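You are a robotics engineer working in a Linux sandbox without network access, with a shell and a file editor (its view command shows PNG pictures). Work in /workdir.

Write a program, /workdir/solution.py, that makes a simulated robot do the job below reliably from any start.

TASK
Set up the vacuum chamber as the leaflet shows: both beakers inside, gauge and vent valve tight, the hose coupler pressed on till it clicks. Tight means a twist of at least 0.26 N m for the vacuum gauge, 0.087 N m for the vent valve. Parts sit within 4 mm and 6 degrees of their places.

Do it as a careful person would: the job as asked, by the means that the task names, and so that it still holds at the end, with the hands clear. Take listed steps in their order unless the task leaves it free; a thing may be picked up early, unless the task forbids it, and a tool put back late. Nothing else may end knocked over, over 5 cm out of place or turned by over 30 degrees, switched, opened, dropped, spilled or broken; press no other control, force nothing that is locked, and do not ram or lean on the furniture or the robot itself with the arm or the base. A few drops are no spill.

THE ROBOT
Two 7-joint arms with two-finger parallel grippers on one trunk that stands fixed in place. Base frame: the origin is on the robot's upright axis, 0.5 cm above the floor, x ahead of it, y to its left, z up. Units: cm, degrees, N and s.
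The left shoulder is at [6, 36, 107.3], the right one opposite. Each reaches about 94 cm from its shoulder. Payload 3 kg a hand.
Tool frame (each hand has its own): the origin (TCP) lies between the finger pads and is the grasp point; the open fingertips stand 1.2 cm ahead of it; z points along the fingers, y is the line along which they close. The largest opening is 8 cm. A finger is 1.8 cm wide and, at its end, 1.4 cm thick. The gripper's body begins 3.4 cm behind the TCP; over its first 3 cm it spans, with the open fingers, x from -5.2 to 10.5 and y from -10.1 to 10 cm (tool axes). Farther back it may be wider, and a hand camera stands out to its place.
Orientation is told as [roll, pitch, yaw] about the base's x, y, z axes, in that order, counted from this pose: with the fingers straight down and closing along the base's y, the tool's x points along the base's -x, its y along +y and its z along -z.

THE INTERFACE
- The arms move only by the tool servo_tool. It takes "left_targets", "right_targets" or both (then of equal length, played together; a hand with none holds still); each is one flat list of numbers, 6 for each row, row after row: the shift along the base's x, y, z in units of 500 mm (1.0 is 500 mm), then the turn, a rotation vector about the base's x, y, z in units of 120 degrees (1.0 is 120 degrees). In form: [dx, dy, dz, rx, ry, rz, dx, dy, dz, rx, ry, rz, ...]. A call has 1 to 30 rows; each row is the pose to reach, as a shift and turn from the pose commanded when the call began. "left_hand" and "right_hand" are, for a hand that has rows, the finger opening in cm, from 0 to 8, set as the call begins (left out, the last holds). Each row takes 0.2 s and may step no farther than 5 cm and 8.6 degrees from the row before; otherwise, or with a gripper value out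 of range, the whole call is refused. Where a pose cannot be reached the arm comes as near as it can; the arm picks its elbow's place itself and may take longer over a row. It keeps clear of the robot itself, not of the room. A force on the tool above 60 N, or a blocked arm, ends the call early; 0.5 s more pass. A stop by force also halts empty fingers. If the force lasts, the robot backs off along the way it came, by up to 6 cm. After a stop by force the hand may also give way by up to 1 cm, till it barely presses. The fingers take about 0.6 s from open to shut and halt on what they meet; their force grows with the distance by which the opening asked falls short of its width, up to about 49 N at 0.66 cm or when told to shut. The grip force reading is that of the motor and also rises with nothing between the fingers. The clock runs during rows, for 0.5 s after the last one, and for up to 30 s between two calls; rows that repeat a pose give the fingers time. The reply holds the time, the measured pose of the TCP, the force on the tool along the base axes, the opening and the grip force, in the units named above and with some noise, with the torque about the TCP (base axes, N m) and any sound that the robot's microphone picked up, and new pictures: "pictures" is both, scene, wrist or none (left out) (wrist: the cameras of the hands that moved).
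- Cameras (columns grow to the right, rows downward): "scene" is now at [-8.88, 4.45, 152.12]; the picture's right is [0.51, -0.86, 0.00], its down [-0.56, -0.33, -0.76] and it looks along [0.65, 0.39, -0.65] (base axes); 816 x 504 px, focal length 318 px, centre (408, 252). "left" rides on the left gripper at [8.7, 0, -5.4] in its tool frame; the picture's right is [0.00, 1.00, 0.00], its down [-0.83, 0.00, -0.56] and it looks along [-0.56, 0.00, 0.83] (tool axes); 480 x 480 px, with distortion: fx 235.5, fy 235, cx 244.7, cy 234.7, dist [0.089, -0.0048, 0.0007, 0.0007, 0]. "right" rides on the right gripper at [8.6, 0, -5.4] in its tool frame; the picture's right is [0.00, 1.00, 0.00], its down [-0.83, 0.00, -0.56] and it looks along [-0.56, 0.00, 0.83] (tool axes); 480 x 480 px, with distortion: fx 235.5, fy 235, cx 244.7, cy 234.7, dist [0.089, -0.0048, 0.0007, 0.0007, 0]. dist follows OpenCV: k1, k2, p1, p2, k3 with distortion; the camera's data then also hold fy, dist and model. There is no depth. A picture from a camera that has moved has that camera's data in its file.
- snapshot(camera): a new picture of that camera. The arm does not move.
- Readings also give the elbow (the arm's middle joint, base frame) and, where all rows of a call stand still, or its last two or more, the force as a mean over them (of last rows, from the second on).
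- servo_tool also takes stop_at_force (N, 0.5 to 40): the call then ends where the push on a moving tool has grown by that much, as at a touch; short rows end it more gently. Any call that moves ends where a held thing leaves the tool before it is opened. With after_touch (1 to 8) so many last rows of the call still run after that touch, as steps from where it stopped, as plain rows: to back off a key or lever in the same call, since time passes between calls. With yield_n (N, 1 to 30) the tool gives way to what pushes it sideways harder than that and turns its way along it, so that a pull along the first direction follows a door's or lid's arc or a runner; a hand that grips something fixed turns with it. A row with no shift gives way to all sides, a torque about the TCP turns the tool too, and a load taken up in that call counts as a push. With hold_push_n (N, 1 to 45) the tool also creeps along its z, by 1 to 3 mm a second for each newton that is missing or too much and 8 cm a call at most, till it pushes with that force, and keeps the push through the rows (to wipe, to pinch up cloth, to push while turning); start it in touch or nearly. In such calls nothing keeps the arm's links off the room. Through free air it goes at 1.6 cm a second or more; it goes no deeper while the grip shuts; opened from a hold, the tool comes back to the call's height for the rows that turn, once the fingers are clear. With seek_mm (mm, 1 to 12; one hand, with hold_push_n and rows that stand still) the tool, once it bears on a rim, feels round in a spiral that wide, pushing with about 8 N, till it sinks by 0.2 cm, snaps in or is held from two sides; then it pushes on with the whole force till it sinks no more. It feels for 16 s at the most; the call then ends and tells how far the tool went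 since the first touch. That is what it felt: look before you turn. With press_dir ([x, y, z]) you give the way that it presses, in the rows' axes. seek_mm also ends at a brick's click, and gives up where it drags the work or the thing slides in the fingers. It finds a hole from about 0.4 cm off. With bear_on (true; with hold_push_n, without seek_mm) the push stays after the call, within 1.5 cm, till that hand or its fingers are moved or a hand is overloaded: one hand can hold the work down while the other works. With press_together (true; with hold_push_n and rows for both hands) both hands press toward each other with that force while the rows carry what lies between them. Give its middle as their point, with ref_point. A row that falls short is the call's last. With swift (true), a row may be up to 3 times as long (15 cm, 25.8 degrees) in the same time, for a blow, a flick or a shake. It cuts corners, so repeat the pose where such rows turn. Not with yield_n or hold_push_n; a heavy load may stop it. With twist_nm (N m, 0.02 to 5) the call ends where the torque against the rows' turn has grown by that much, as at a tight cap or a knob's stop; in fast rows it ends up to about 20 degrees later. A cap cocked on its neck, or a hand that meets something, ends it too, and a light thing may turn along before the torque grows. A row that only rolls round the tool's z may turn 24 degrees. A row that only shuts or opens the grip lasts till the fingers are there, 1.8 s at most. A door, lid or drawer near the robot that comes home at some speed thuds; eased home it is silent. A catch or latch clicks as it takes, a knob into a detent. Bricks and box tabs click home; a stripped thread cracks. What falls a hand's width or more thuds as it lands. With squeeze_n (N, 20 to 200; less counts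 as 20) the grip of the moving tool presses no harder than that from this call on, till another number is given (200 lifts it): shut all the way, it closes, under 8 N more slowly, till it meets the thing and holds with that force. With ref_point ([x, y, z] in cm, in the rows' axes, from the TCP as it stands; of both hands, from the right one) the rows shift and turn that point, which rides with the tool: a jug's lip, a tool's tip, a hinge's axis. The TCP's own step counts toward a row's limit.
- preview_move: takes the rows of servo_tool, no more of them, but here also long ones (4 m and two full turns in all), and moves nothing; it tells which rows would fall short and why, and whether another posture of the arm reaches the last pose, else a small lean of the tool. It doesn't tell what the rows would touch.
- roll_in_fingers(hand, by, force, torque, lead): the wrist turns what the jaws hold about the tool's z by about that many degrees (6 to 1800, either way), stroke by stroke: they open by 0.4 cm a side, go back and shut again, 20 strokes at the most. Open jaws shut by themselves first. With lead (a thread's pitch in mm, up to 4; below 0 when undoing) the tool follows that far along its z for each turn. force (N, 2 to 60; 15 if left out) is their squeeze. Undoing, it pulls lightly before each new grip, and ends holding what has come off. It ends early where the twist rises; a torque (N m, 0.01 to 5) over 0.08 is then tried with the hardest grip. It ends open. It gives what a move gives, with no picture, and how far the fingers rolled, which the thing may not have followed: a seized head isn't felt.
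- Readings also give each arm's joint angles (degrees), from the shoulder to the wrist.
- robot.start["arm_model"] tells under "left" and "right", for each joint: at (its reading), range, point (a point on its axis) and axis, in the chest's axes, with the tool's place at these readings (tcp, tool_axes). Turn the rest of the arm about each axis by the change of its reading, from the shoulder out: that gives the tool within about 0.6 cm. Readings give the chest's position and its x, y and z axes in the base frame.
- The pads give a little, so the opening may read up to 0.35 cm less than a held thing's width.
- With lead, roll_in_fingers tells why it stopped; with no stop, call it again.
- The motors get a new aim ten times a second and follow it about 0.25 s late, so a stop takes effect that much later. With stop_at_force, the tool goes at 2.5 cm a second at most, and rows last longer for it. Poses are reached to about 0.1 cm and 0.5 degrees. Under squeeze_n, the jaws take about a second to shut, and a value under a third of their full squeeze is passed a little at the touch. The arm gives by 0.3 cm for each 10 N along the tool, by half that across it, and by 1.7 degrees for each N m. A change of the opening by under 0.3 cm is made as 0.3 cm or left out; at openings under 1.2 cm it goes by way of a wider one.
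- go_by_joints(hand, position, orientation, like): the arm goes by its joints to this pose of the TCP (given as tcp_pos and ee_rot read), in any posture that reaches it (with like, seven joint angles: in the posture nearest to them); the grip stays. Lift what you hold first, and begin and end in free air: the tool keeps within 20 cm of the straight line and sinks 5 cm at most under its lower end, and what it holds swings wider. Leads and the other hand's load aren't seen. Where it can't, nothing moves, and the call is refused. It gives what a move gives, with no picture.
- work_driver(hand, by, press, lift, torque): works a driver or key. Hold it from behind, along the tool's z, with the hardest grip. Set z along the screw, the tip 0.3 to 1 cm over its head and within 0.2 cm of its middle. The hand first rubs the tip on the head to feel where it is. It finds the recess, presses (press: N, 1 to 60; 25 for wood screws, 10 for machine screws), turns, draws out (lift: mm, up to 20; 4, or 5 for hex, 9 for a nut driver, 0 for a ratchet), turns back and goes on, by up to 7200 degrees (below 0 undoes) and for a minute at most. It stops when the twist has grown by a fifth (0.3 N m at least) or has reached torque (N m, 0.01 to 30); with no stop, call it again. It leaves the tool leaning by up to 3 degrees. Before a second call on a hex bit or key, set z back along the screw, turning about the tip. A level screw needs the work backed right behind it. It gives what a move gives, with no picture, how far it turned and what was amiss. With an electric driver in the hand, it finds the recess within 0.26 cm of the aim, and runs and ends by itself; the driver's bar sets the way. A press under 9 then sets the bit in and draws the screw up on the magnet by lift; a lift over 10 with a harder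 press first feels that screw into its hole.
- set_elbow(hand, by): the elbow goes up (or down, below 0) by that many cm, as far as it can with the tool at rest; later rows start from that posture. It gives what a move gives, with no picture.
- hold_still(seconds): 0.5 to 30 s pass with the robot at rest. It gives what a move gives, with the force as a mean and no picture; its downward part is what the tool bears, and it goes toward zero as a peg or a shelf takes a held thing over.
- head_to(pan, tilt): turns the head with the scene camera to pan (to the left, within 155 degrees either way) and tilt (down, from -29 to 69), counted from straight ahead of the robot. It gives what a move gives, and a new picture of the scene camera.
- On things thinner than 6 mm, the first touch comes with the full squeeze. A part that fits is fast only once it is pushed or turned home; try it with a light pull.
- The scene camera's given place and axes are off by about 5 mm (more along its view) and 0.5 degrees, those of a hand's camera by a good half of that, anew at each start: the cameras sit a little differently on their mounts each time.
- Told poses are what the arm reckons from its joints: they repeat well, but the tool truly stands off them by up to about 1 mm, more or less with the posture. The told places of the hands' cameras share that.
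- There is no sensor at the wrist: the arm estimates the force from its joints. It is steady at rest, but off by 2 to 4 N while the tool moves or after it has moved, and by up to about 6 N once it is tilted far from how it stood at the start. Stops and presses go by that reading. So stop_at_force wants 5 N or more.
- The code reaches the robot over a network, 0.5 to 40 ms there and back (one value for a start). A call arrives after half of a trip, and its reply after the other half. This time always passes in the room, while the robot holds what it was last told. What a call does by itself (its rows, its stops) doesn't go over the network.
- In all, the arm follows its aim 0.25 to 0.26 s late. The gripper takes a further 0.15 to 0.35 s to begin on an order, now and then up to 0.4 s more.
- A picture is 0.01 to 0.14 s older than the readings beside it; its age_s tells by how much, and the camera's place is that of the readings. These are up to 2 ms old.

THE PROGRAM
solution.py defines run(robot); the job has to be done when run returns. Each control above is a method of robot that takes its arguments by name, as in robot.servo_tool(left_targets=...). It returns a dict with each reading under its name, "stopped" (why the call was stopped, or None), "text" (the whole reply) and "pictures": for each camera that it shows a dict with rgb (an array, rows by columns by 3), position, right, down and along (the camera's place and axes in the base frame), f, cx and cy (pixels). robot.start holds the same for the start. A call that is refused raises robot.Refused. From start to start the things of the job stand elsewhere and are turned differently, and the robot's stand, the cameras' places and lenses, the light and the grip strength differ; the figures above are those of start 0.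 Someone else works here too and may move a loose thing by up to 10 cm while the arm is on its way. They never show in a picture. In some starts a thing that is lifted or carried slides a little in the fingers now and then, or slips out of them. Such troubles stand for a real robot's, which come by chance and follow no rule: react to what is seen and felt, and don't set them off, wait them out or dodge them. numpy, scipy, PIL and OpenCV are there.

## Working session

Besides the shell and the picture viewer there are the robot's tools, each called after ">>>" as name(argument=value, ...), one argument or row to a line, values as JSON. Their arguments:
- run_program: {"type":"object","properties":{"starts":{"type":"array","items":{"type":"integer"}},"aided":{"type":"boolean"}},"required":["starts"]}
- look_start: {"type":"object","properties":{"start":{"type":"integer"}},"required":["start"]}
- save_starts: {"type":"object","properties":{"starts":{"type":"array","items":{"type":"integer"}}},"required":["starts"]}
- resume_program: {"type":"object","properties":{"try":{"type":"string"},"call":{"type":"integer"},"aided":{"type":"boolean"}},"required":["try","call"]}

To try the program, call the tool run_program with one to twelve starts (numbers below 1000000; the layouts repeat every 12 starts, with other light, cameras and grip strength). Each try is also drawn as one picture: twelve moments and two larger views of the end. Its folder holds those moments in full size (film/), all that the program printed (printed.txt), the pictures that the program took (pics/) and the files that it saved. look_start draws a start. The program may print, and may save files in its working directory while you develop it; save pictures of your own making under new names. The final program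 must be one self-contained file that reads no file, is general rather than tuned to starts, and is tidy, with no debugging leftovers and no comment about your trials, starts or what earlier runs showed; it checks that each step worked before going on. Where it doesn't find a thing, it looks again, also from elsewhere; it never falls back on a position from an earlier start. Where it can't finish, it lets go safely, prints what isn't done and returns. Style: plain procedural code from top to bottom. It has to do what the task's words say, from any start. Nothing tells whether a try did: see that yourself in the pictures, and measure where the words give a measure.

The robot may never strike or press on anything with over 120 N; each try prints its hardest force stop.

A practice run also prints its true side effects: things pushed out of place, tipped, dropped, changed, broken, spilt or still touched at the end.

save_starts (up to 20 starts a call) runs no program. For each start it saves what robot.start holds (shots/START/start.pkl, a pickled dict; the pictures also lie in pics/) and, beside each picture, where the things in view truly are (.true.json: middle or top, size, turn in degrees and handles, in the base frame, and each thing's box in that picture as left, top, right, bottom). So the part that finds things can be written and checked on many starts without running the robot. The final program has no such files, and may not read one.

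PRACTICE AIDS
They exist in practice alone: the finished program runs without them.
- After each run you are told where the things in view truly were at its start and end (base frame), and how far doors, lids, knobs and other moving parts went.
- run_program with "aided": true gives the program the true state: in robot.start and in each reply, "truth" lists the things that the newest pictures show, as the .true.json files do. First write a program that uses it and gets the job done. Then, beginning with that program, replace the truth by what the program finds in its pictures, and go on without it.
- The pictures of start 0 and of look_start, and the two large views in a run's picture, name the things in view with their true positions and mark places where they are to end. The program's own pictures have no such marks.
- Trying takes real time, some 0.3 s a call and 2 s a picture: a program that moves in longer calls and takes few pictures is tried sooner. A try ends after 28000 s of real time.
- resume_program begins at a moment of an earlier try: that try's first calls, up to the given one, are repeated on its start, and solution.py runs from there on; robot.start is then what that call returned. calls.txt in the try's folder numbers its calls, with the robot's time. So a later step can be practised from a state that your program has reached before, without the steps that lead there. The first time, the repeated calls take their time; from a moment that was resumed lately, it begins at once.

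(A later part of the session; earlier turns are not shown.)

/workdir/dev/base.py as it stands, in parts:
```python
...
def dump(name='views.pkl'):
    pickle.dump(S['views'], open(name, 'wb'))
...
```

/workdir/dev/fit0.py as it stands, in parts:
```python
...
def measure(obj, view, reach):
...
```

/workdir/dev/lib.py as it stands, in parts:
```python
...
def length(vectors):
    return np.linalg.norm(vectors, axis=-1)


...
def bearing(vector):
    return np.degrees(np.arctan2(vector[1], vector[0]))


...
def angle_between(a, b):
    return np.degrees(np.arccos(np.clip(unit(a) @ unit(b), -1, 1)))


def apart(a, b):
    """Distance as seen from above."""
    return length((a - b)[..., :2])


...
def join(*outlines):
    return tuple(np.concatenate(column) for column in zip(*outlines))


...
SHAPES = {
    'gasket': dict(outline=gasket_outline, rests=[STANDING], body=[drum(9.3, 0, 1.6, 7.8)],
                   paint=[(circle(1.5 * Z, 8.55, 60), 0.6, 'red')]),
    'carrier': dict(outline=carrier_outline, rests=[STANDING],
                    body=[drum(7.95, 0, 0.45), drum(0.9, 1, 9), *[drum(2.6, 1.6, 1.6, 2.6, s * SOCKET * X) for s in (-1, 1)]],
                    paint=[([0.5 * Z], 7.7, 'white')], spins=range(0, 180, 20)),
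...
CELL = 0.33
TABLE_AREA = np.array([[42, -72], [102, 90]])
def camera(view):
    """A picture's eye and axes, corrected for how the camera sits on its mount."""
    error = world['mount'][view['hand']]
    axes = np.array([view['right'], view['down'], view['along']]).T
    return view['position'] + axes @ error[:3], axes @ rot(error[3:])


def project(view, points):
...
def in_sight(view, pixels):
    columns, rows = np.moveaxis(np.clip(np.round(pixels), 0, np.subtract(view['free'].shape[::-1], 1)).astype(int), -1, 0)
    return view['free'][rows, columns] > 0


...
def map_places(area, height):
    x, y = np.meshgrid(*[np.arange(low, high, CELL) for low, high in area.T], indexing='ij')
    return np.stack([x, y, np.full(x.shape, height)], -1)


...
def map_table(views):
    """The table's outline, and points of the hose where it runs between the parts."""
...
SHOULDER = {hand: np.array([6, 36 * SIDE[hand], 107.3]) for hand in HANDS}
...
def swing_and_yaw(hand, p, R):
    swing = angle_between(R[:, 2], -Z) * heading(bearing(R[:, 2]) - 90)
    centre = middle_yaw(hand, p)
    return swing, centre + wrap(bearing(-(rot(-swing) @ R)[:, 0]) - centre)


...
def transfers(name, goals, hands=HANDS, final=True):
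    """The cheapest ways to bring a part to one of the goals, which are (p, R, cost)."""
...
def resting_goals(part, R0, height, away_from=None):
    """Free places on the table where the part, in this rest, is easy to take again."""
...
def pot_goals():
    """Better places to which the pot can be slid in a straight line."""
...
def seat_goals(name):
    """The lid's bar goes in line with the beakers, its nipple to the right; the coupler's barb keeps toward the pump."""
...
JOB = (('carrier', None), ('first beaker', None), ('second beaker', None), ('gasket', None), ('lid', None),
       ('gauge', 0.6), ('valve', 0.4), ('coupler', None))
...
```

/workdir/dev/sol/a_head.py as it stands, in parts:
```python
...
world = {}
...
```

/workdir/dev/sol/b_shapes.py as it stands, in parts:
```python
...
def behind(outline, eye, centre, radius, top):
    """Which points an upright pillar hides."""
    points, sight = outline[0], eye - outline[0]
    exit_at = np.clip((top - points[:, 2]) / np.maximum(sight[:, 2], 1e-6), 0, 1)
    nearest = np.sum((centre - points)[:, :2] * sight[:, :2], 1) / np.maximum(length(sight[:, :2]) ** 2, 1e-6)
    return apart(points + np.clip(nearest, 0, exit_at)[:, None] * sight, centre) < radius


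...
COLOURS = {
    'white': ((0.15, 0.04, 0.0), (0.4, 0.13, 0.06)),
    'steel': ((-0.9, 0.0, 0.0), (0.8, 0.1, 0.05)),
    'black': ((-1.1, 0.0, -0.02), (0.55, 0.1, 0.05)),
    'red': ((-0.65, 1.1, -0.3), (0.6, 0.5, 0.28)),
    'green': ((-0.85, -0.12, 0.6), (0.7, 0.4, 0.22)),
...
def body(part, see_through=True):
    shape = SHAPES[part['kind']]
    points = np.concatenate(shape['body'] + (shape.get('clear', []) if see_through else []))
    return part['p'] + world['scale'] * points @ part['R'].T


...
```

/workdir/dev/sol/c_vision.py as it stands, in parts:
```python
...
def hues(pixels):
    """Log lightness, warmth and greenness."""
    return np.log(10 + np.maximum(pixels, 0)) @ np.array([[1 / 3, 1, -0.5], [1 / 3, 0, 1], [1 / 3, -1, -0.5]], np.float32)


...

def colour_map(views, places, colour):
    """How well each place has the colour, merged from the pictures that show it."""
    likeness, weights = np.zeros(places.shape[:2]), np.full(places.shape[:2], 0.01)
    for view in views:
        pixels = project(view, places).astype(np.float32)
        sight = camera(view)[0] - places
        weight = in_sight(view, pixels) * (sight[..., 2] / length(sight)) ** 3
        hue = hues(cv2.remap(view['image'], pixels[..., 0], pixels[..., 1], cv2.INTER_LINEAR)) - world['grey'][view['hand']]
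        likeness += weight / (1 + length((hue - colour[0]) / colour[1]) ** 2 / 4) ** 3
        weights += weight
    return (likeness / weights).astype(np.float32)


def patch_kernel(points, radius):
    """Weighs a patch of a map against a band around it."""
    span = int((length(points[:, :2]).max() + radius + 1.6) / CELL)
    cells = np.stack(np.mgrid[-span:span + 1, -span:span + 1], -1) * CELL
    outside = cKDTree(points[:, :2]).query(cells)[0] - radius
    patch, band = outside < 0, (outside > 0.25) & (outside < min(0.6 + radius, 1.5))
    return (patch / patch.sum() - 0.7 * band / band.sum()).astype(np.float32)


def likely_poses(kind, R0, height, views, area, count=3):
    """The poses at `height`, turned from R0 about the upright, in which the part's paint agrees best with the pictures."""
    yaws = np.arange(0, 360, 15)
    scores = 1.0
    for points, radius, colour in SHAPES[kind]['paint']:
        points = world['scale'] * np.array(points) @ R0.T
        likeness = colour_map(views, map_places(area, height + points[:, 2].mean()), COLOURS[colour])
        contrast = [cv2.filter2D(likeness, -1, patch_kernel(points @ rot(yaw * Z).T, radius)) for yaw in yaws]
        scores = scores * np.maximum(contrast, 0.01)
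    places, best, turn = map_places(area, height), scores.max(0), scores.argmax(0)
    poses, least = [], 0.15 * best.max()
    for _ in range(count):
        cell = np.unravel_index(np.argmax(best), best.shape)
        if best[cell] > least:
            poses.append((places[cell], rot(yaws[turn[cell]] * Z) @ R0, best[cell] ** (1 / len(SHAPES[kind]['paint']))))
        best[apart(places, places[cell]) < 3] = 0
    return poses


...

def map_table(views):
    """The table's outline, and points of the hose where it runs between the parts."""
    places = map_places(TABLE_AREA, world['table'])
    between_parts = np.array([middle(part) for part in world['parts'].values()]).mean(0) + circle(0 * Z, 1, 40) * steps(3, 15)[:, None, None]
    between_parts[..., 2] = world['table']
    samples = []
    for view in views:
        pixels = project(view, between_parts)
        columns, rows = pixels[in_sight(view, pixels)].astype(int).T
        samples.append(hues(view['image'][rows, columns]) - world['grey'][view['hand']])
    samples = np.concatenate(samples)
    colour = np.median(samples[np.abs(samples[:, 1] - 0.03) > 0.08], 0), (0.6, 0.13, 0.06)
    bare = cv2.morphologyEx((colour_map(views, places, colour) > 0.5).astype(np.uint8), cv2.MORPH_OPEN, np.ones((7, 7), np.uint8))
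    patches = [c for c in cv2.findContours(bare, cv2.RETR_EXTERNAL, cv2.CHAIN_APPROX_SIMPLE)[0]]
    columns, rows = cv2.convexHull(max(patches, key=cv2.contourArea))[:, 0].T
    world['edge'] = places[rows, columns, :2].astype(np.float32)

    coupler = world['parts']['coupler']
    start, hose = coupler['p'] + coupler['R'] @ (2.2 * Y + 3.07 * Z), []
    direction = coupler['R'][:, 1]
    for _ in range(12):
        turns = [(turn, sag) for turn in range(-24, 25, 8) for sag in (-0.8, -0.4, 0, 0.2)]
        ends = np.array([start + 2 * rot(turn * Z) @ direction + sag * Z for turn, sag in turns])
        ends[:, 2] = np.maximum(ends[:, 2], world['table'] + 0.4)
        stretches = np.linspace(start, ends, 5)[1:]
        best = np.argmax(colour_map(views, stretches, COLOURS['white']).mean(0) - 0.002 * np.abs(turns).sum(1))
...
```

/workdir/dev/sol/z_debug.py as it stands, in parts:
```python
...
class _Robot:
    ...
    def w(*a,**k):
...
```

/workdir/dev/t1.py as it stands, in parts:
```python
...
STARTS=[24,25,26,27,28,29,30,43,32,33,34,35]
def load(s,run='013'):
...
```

```bash
cd /workdir/dev; cat sol/z_debug.py build.sh t7.py t1.py zoom.py
```

```text
# ======== development only
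import pickle, traceback, sys, time as _time
np.set_printoptions(precision=2, suppress=True, linewidth=200)
_D = dict(views=[], calls=0, truth={}, depth=0, snaps=[])
_NAMES={'vacuum pot':'pot','cup carrier':'carrier','silicone beaker':'beaker','rim gasket':'gasket','chamber lid':'lid','vacuum gauge':'gauge','vent valve':'valve','hose coupler':'coupler','fittings holder':'holder'}
_CEN={'pot':5.25,'carrier':4.5,'beaker':4,'gasket':.8,'lid':3,'gauge':3.65,'valve':2.4,'coupler':2,'holder':1.8}
_LOG=[]
def _log(*a): _LOG.append('%4d %5.0f '%(_D['calls'],world['reply']['time'])+' '*_D['depth']+' '.join(str(x) for x in a))
def _err(name):
    part=world['parts'][name]; c=part['p']+part['R']@(_CEN[part['kind']]*Z+(.6*Y if part['kind']=='coupler' else 0))
    ts=_D['truth'].get(part['kind'])
    s='%s c%s y%d t%.1f m%d'%(name,c,bearing(part['R'][:,0]),angle_between(part['R'][:,2],Z),100*part.get('match',0))
    if ts:
        t=min(ts,key=lambda t:length(t['centre']-c)); s+=' | err %s y%s t%s'%(c-t['centre'],t['yaw'],t['tilt'])
    return s
class _Robot:
    def __init__(s,r): s.r=r; s.start=r.start; s.Refused=r.Refused
    def __getattr__(s,n):
        def f(**k):
            r=getattr(s.r,n)(**k); _D['calls']+=1
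            new={}
            for t in r.get('truth') or []:
                if t['name'] in _NAMES: new.setdefault(_NAMES[t['name']],[]).append(t)
            _D['truth'].update(new)
            if n=='preview_move':
                if 'fall short' in r['text']: _log('PREVIEW',r['text'][:130])
            else:
                h='left' if 'left_targets' in k else 'right'
                extra=[l[:110] for l in r['text'].split('\n') if l.startswith('heard') or 'out of reach' in l]
                if r['stopped'] or extra: _log('!',(r['stopped'] or '')[:70],extra or '',r[h+'_tcp_pos'],'F',r[h+'_ft_force'],'Tz',r[h+'_ft_torque'][2])
            return r
        return f
def _wrap(n,after=None,before=None):
    g=globals(); f=g[n]
    def w(*a,**k):
        if before: _log(n,before(*a,**k))
        _D['depth']+=1
        try: r=f(*a,**k)
        except (Setback,Unfinished) as e:
            _log(n,'RAISED',e); raise
        finally: _D['depth']-=1
        if after: _log(n,'->',after(r,*a,**k))
        return r
    g[n]=w
def _plan(p):
    if not p: return None
    f=lambda q:'%s yaw %d lean %d'%(q[0],swing_and_yaw(p['hand'],*q)[1],angle_between(q[1][:,2],-Z))
    return '%s %s w%.1f o%.1f %s => %s cost %.1f/%.1f'%(p['hand'],p['name'],p['width'],p['opening'],f(p['grasp']),f(p['release']),p['cost'],p['total'])
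def _keep(v,hand):
    d={k:x for k,x in v.items() if k not in('image','free','rgb')}; d['png']=cv2.imencode('.png',v['rgb'])[1]; d['call']=_D['calls']; d['truth']=world['reply'].get('truth')
    d['world']=pickle.dumps({k:x for k,x in world.items() if k not in('robot','reply')}); _D['views'].append(d); v['index']=len(_D['views'])-1
    return v
_picture=picture
def picture(hand): return _keep(_picture(hand),hand)
_wrap('explore',lambda r:'T %.2f scale %.3f '%(world['table'],world['scale'])+''.join('\n      '+_err(n) for n in world['parts']))
_wrap('first_in_reach',lambda r,plans:'%s of %d'%(_plan(r),len(plans)))
_wrap('refit',lambda r,n,views,*a:'%s v%s %s'%(r,[v.get('index') for v in views],_err(n)))
_wrap('search',lambda r,n,*a:'%s %s'%(r,_err(n)))
_wrap('measure_load',lambda r,v:'v%s hold %s %s '%(v['index'],world['load'][1][0],rotvec(world['load'][1][1]))+_err(world['load'][0]))
_wrap('take',lambda r,p,v:'gap %s hold %s %s'%(reading(p['hand'],'finger_gap'),world['load'][1][0],rotvec(world['load'][1][1])))
_wrap('lower',lambda r,h,p,*a:'%s off %s F %s '%(r,world['parts'][world['load'][0]]['p']-p,reading(h,'ft_force'))+_err(world['load'][0]))
_wrap('twist_tight',lambda r,h,t:r)
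_wrap('seated',lambda r,n:'%s %s'%(r,[world['parts'][n]['p']-s for s in free_seats(n)]))
_wrap('press_home',lambda r,h:world['clicked'])
for _n in ('place_part','screw_in','slide_pot','put_aside'): _wrap(_n,lambda r,*a,**k:r,lambda *a,**k:a[0] if a else '')
_wrap('recover',None,lambda:world['load'] and world['load'][0])
_run=run
def run(robot):
    t0=_time.process_time()
    try: _run(_Robot(robot))
    except Exception: _LOG.append(traceback.format_exc()); print(traceback.format_exc()[-600:])
    open('log.txt','w').write('\n'.join(_LOG)+'\n'); pickle.dump(_D['views'],open('views.pkl','wb'))
    print('cpu %.0f s, %d pictures'%(_time.process_time()-t0,len(_D['views'])))
#!/bin/sh
cd /workdir/dev/sol
cat a_head.py b_shapes.py c_vision.py d_arms.py e_plan.py f_steps.py > ../lib.py
if [ "$1" = final ]; then cp ../lib.py /workdir/solution.py; else cat ../lib.py z_debug.py > /workdir/solution.py; fi
python3 -c "import ast;ast.parse(open('/workdir/solution.py').read())"
import t1,pickle,time
from t1 import *
exec(open('lib.py').read()); t1.world=world; 
for n in ('make_view','finger_grey'): setattr(t1,n,globals()[n])
W={}; ims=[]
for s in STARTS:
    views,tr=t1.load(s)
    world.update(installed=[],load=None,table=74.0,hose=np.array([[90.,0,88]]))
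    globals()['survey']=lambda *a:list(views)
    t0=time.time(); explore(); W[s]={k:v for k,v in world.items()}
    print(s,'%.0f'%(time.time()-t0),[int(100*p['match']) for p in world['parts'].values()],len(world['edge']),world['hose'][[0,12,24,47]].ravel())
    pl=map_places(TABLE_AREA,world['table']+2); im=colour_map(views,pl,COLOURS['white']); im=cv2.cvtColor((255*im).astype(np.uint8),cv2.COLOR_GRAY2BGR)
    px=lambda P:np.round((P[:,:2]-TABLE_AREA[0])/CELL).astype(np.int32)[:,::-1]
    cv2.polylines(im,[px(world['edge'])],True,(0,255,0)); cv2.polylines(im,[px(world['hose'])],False,(0,0,255))
    for q in px(obstacles('coupler')): cv2.circle(im,tuple(int(x) for x in q),0,(255,128,0))
    ims.append(im[::-1,::-1])
pickle.dump(W,open('worlds.pkl','wb'))
cv2.imwrite('../pics/m.png',np.vstack([np.hstack(ims[i:i+3]) for i in range(0,12,3)]))
import pickle,sys,time,numpy as np
src=''.join(open('sol/'+f).read() for f in ('a_head.py','b_shapes.py','c_vision.py'))
exec(src)
np.set_printoptions(precision=2,suppress=True,linewidth=200)
NAMES={'vacuum pot':'pot','cup carrier':'carrier','silicone beaker':'beaker','rim gasket':'gasket','chamber lid':'lid','vacuum gauge':'gauge','vent valve':'valve','hose coupler':'coupler','fittings holder':'holder'}
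STARTS=[24,25,26,27,28,29,30,43,32,33,34,35]
def load(s,run='013'):
    V=pickle.load(open(f'../runs/{run}_start{s}/views.pkl','rb'))
    world.update(mount={h:np.zeros(6) for h in HANDS},scale=1.0,parts={},cast={})
    views=[make_view(v,v['cam'],v['tcp'],v['tool'],v['gap']) for v in V[4:]]
    world['grey']={h:np.median(np.concatenate([finger_grey(v) for v in views if v['hand']==h]),0) for h in HANDS}
    truth={}
    for v in V:
        for t in v['truth'] or []:
            if t['name'] in NAMES: truth[(NAMES[t['name']],tuple(np.round(np.array(t['centre'])/3)))]=t
    tr=[]
    for (k,_),t in truth.items():
        if not any(k==k2 and length(np.array(t['centre'])-t2['centre'])<1 for k2,t2 in tr): tr.append((k,t))
    return views,tr
def tpose(k,t):
    c=np.array(t['centre'],float)
    if k=='gauge': R=rot((t['yaw']+90+180)*Z)@lying(0)[0]; return c-3.65*R[:,2],R
    if k=='valve': R=rot((t['yaw']+180)*Z)@lying(0)[0]; return c-2.4*R[:,2],R
    R=rot(t['yaw']*Z); p=np.array([c[0],c[1],t['foot_top_z'][0]])
    if k=='coupler': p=p-0.5*R[:,1]
    return p,R
import pickle,cv2,numpy as np,sys
def crop(v,P,half,size=440):
    Rc=np.array([v['right'],v['down'],v['along']]); q=Rc@(np.array(P)-v['position']); 
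    x=q[:2]/q[2]; r2=x@x; k=v.get('dist',[0,0]); x=x*(1+k[0]*r2+k[1]*r2*r2)
    u=x*v['f']+[v['cx'],v['cy']]; h=half*v['f']/q[2]
    s=size/(2*h); M=np.array([[-s,0,size/2+s*u[0]],[0,-s,size/2+s*u[1]]])
    im=cv2.warpAffine(v['rgb'][:,:,::-1].copy(),M,(size,size),flags=cv2.INTER_CUBIC)
    return np.clip(255*(im/255.)**0.75,0,255).astype(np.uint8)
def sheet(ims,cols,out='/workdir/pics/m.png'):
    ims=list(ims)
    while len(ims)%cols: ims.append(ims[0]*0)
    cv2.imwrite(out,np.vstack([np.hstack(ims[i:i+cols]) for i in range(0,len(ims),cols)]))
if __name__=='__main__':
    V=pickle.load(open('../runs/006_start7/views.pkl','rb'))
    L=[(8,[62.6,40.1,75],11),(13,[62.2,13.6,77],9),(12,[62.2,13.6,77],9),(17,[81.4,48.7,78.3],5),
       (22,[67,-13.6,77.8],3),(28,[67,-13.6,76],11),(24,[67.7,-20,78],3),(20,[84.3,12.4,80],11),
       (32,[71.8,-39.8,78.3],3.5),(36,[71.3,-47.6,75.4],4.5),(41,[63.1,-32.9,75.8],3),(30,[63.1,-32.9,75.8],3),
       (29,[71,-27,76.3],3),(39,[63.1,-32.9,75.8],3),(46,[60,-12,106],14),(47,[62,-12,106],14)]
    sheet([crop(V[i],P,h) for i,P,h in L],4)
```

```bash
cd /workdir/dev; python3 - <<'E'
s=open('sol/c_vision.py').read()
old=s[s.index("    bare = cv2.morphologyEx("):s.index("    world['edge'] =")]
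new='''    bare = cv2.morphologyEx((colour_map(views, places, colour) > 0.5).astype(np.uint8), cv2.MORPH_OPEN, np.ones((7, 7), np.uint8))
    from_parts = cKDTree(np.concatenate([body(part) for part in world['parts'].values()])[:, :2]).query(places[..., :2])[0]
    patches = cv2.connectedComponents(bare)[1]
    top = np.isin(patches, patches[(from_parts < 4) & (bare > 0)]) | (from_parts < 1)
    columns, rows = cv2.convexHull(cv2.findNonZero(top.astype(np.uint8)))[:, 0].T
'''
s=s.replace(old,new)
open('sol/c_vision.py','w').write(s)
E
./build.sh; time python3 t7.py
```

```text
24 17 [86, 92, 81, 85, 89, 85, 85, 81, 70, 76] 17 [ 74.54 -17.69  78.66  80.31 -16.19  77.42  85.87 -14.04  75.02  93.87  -6.06  73.95]
25 15 [89, 86, 77, 96, 91, 85, 82, 87, 89, 74] 17 [ 78.72 -34.14  78.6   84.69 -34.7   76.95  90.5  -36.01  74.65 100.97 -32.62  73.88]
26 15 [91, 89, 84, 89, 89, 93, 88, 86, 74, 57] 22 [ 80.24 -35.81  79.56  86.02 -34.23  78.01  91.85 -33.14  75.91 100.76 -26.98  74.84]
27 17 [87, 93, 85, 89, 93, 91, 91, 89, 72, 79] 20 [ 76.79 -38.05  78.38  82.61 -36.65  77.53  88.57 -36.69  75.13  98.07 -31.09  73.66]
28 17 [93, 88, 81, 88, 89, 89, 87, 86, 59, 75] 19 [ 70.87 -38.98  79.44  76.62 -37.64  78.59  82.53 -36.85  76.59  92.76 -31.78  74.71]
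29 17 [83, 91, 83, 92, 85, 87, 85, 78, 60, 63] 20 [ 68.1  -42.01  79.27  74.03 -42.86  78.02  79.82 -44.32  75.63  90.48 -42.6   74.75]
30 18 [84, 92, 82, 85, 90, 92, 94, 87, 66, 71] 21 [ 69.69 -42.69  79.14  75.64 -43.24  77.9   81.31 -45.08  75.5   92.11 -43.23  74.42]
43 18 [86, 89, 81, 87, 86, 83, 80, 76, 64, 64] 16 [ 73.94 -39.88  79.41  79.86 -39.35  78.16  85.78 -38.75  75.76  95.21 -33.21  74.69]
32 16 [94, 91, 86, 94, 90, 84, 70, 83, 76, 77] 16 [ 72.96 -27.34  78.4   78.81 -26.38  77.15  84.54 -24.81  74.75  93.5  -18.24  73.68]
33 16 [90, 92, 84, 82, 90, 88, 77, 89, 64, 61] 16 [ 61.75 -48.05  78.16  67.73 -48.15  76.91  73.67 -47.91  74.51  84.44 -44.9   73.51]
34 18 [81, 92, 85, 93, 93, 82, 92, 88, 83, 71] 19 [ 73.36 -16.04  79.51  78.96 -14.1   78.27  84.55 -12.24  75.87  92.51  -4.24  74.8 ]
35 18 [90, 93, 86, 84, 87, 86, 70, 84, 67, 79] 15 [ 70.48 -36.63  79.83  76.45 -36.13  78.83  82.41 -36.53  76.43  92.7  -32.66  75.16]
real	3m25.296s
user	3m32.470s
sys	0m0.531s
```

View /workdir/pics/m.png

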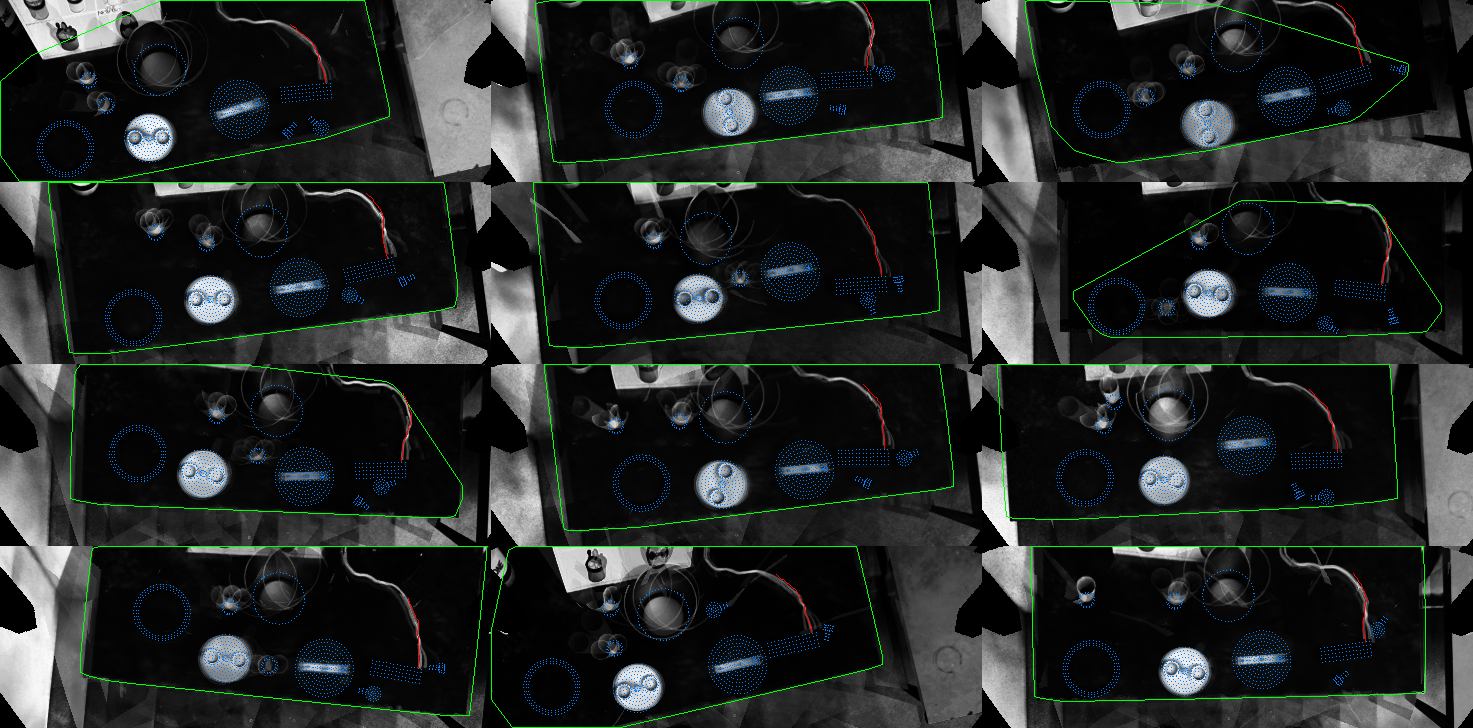

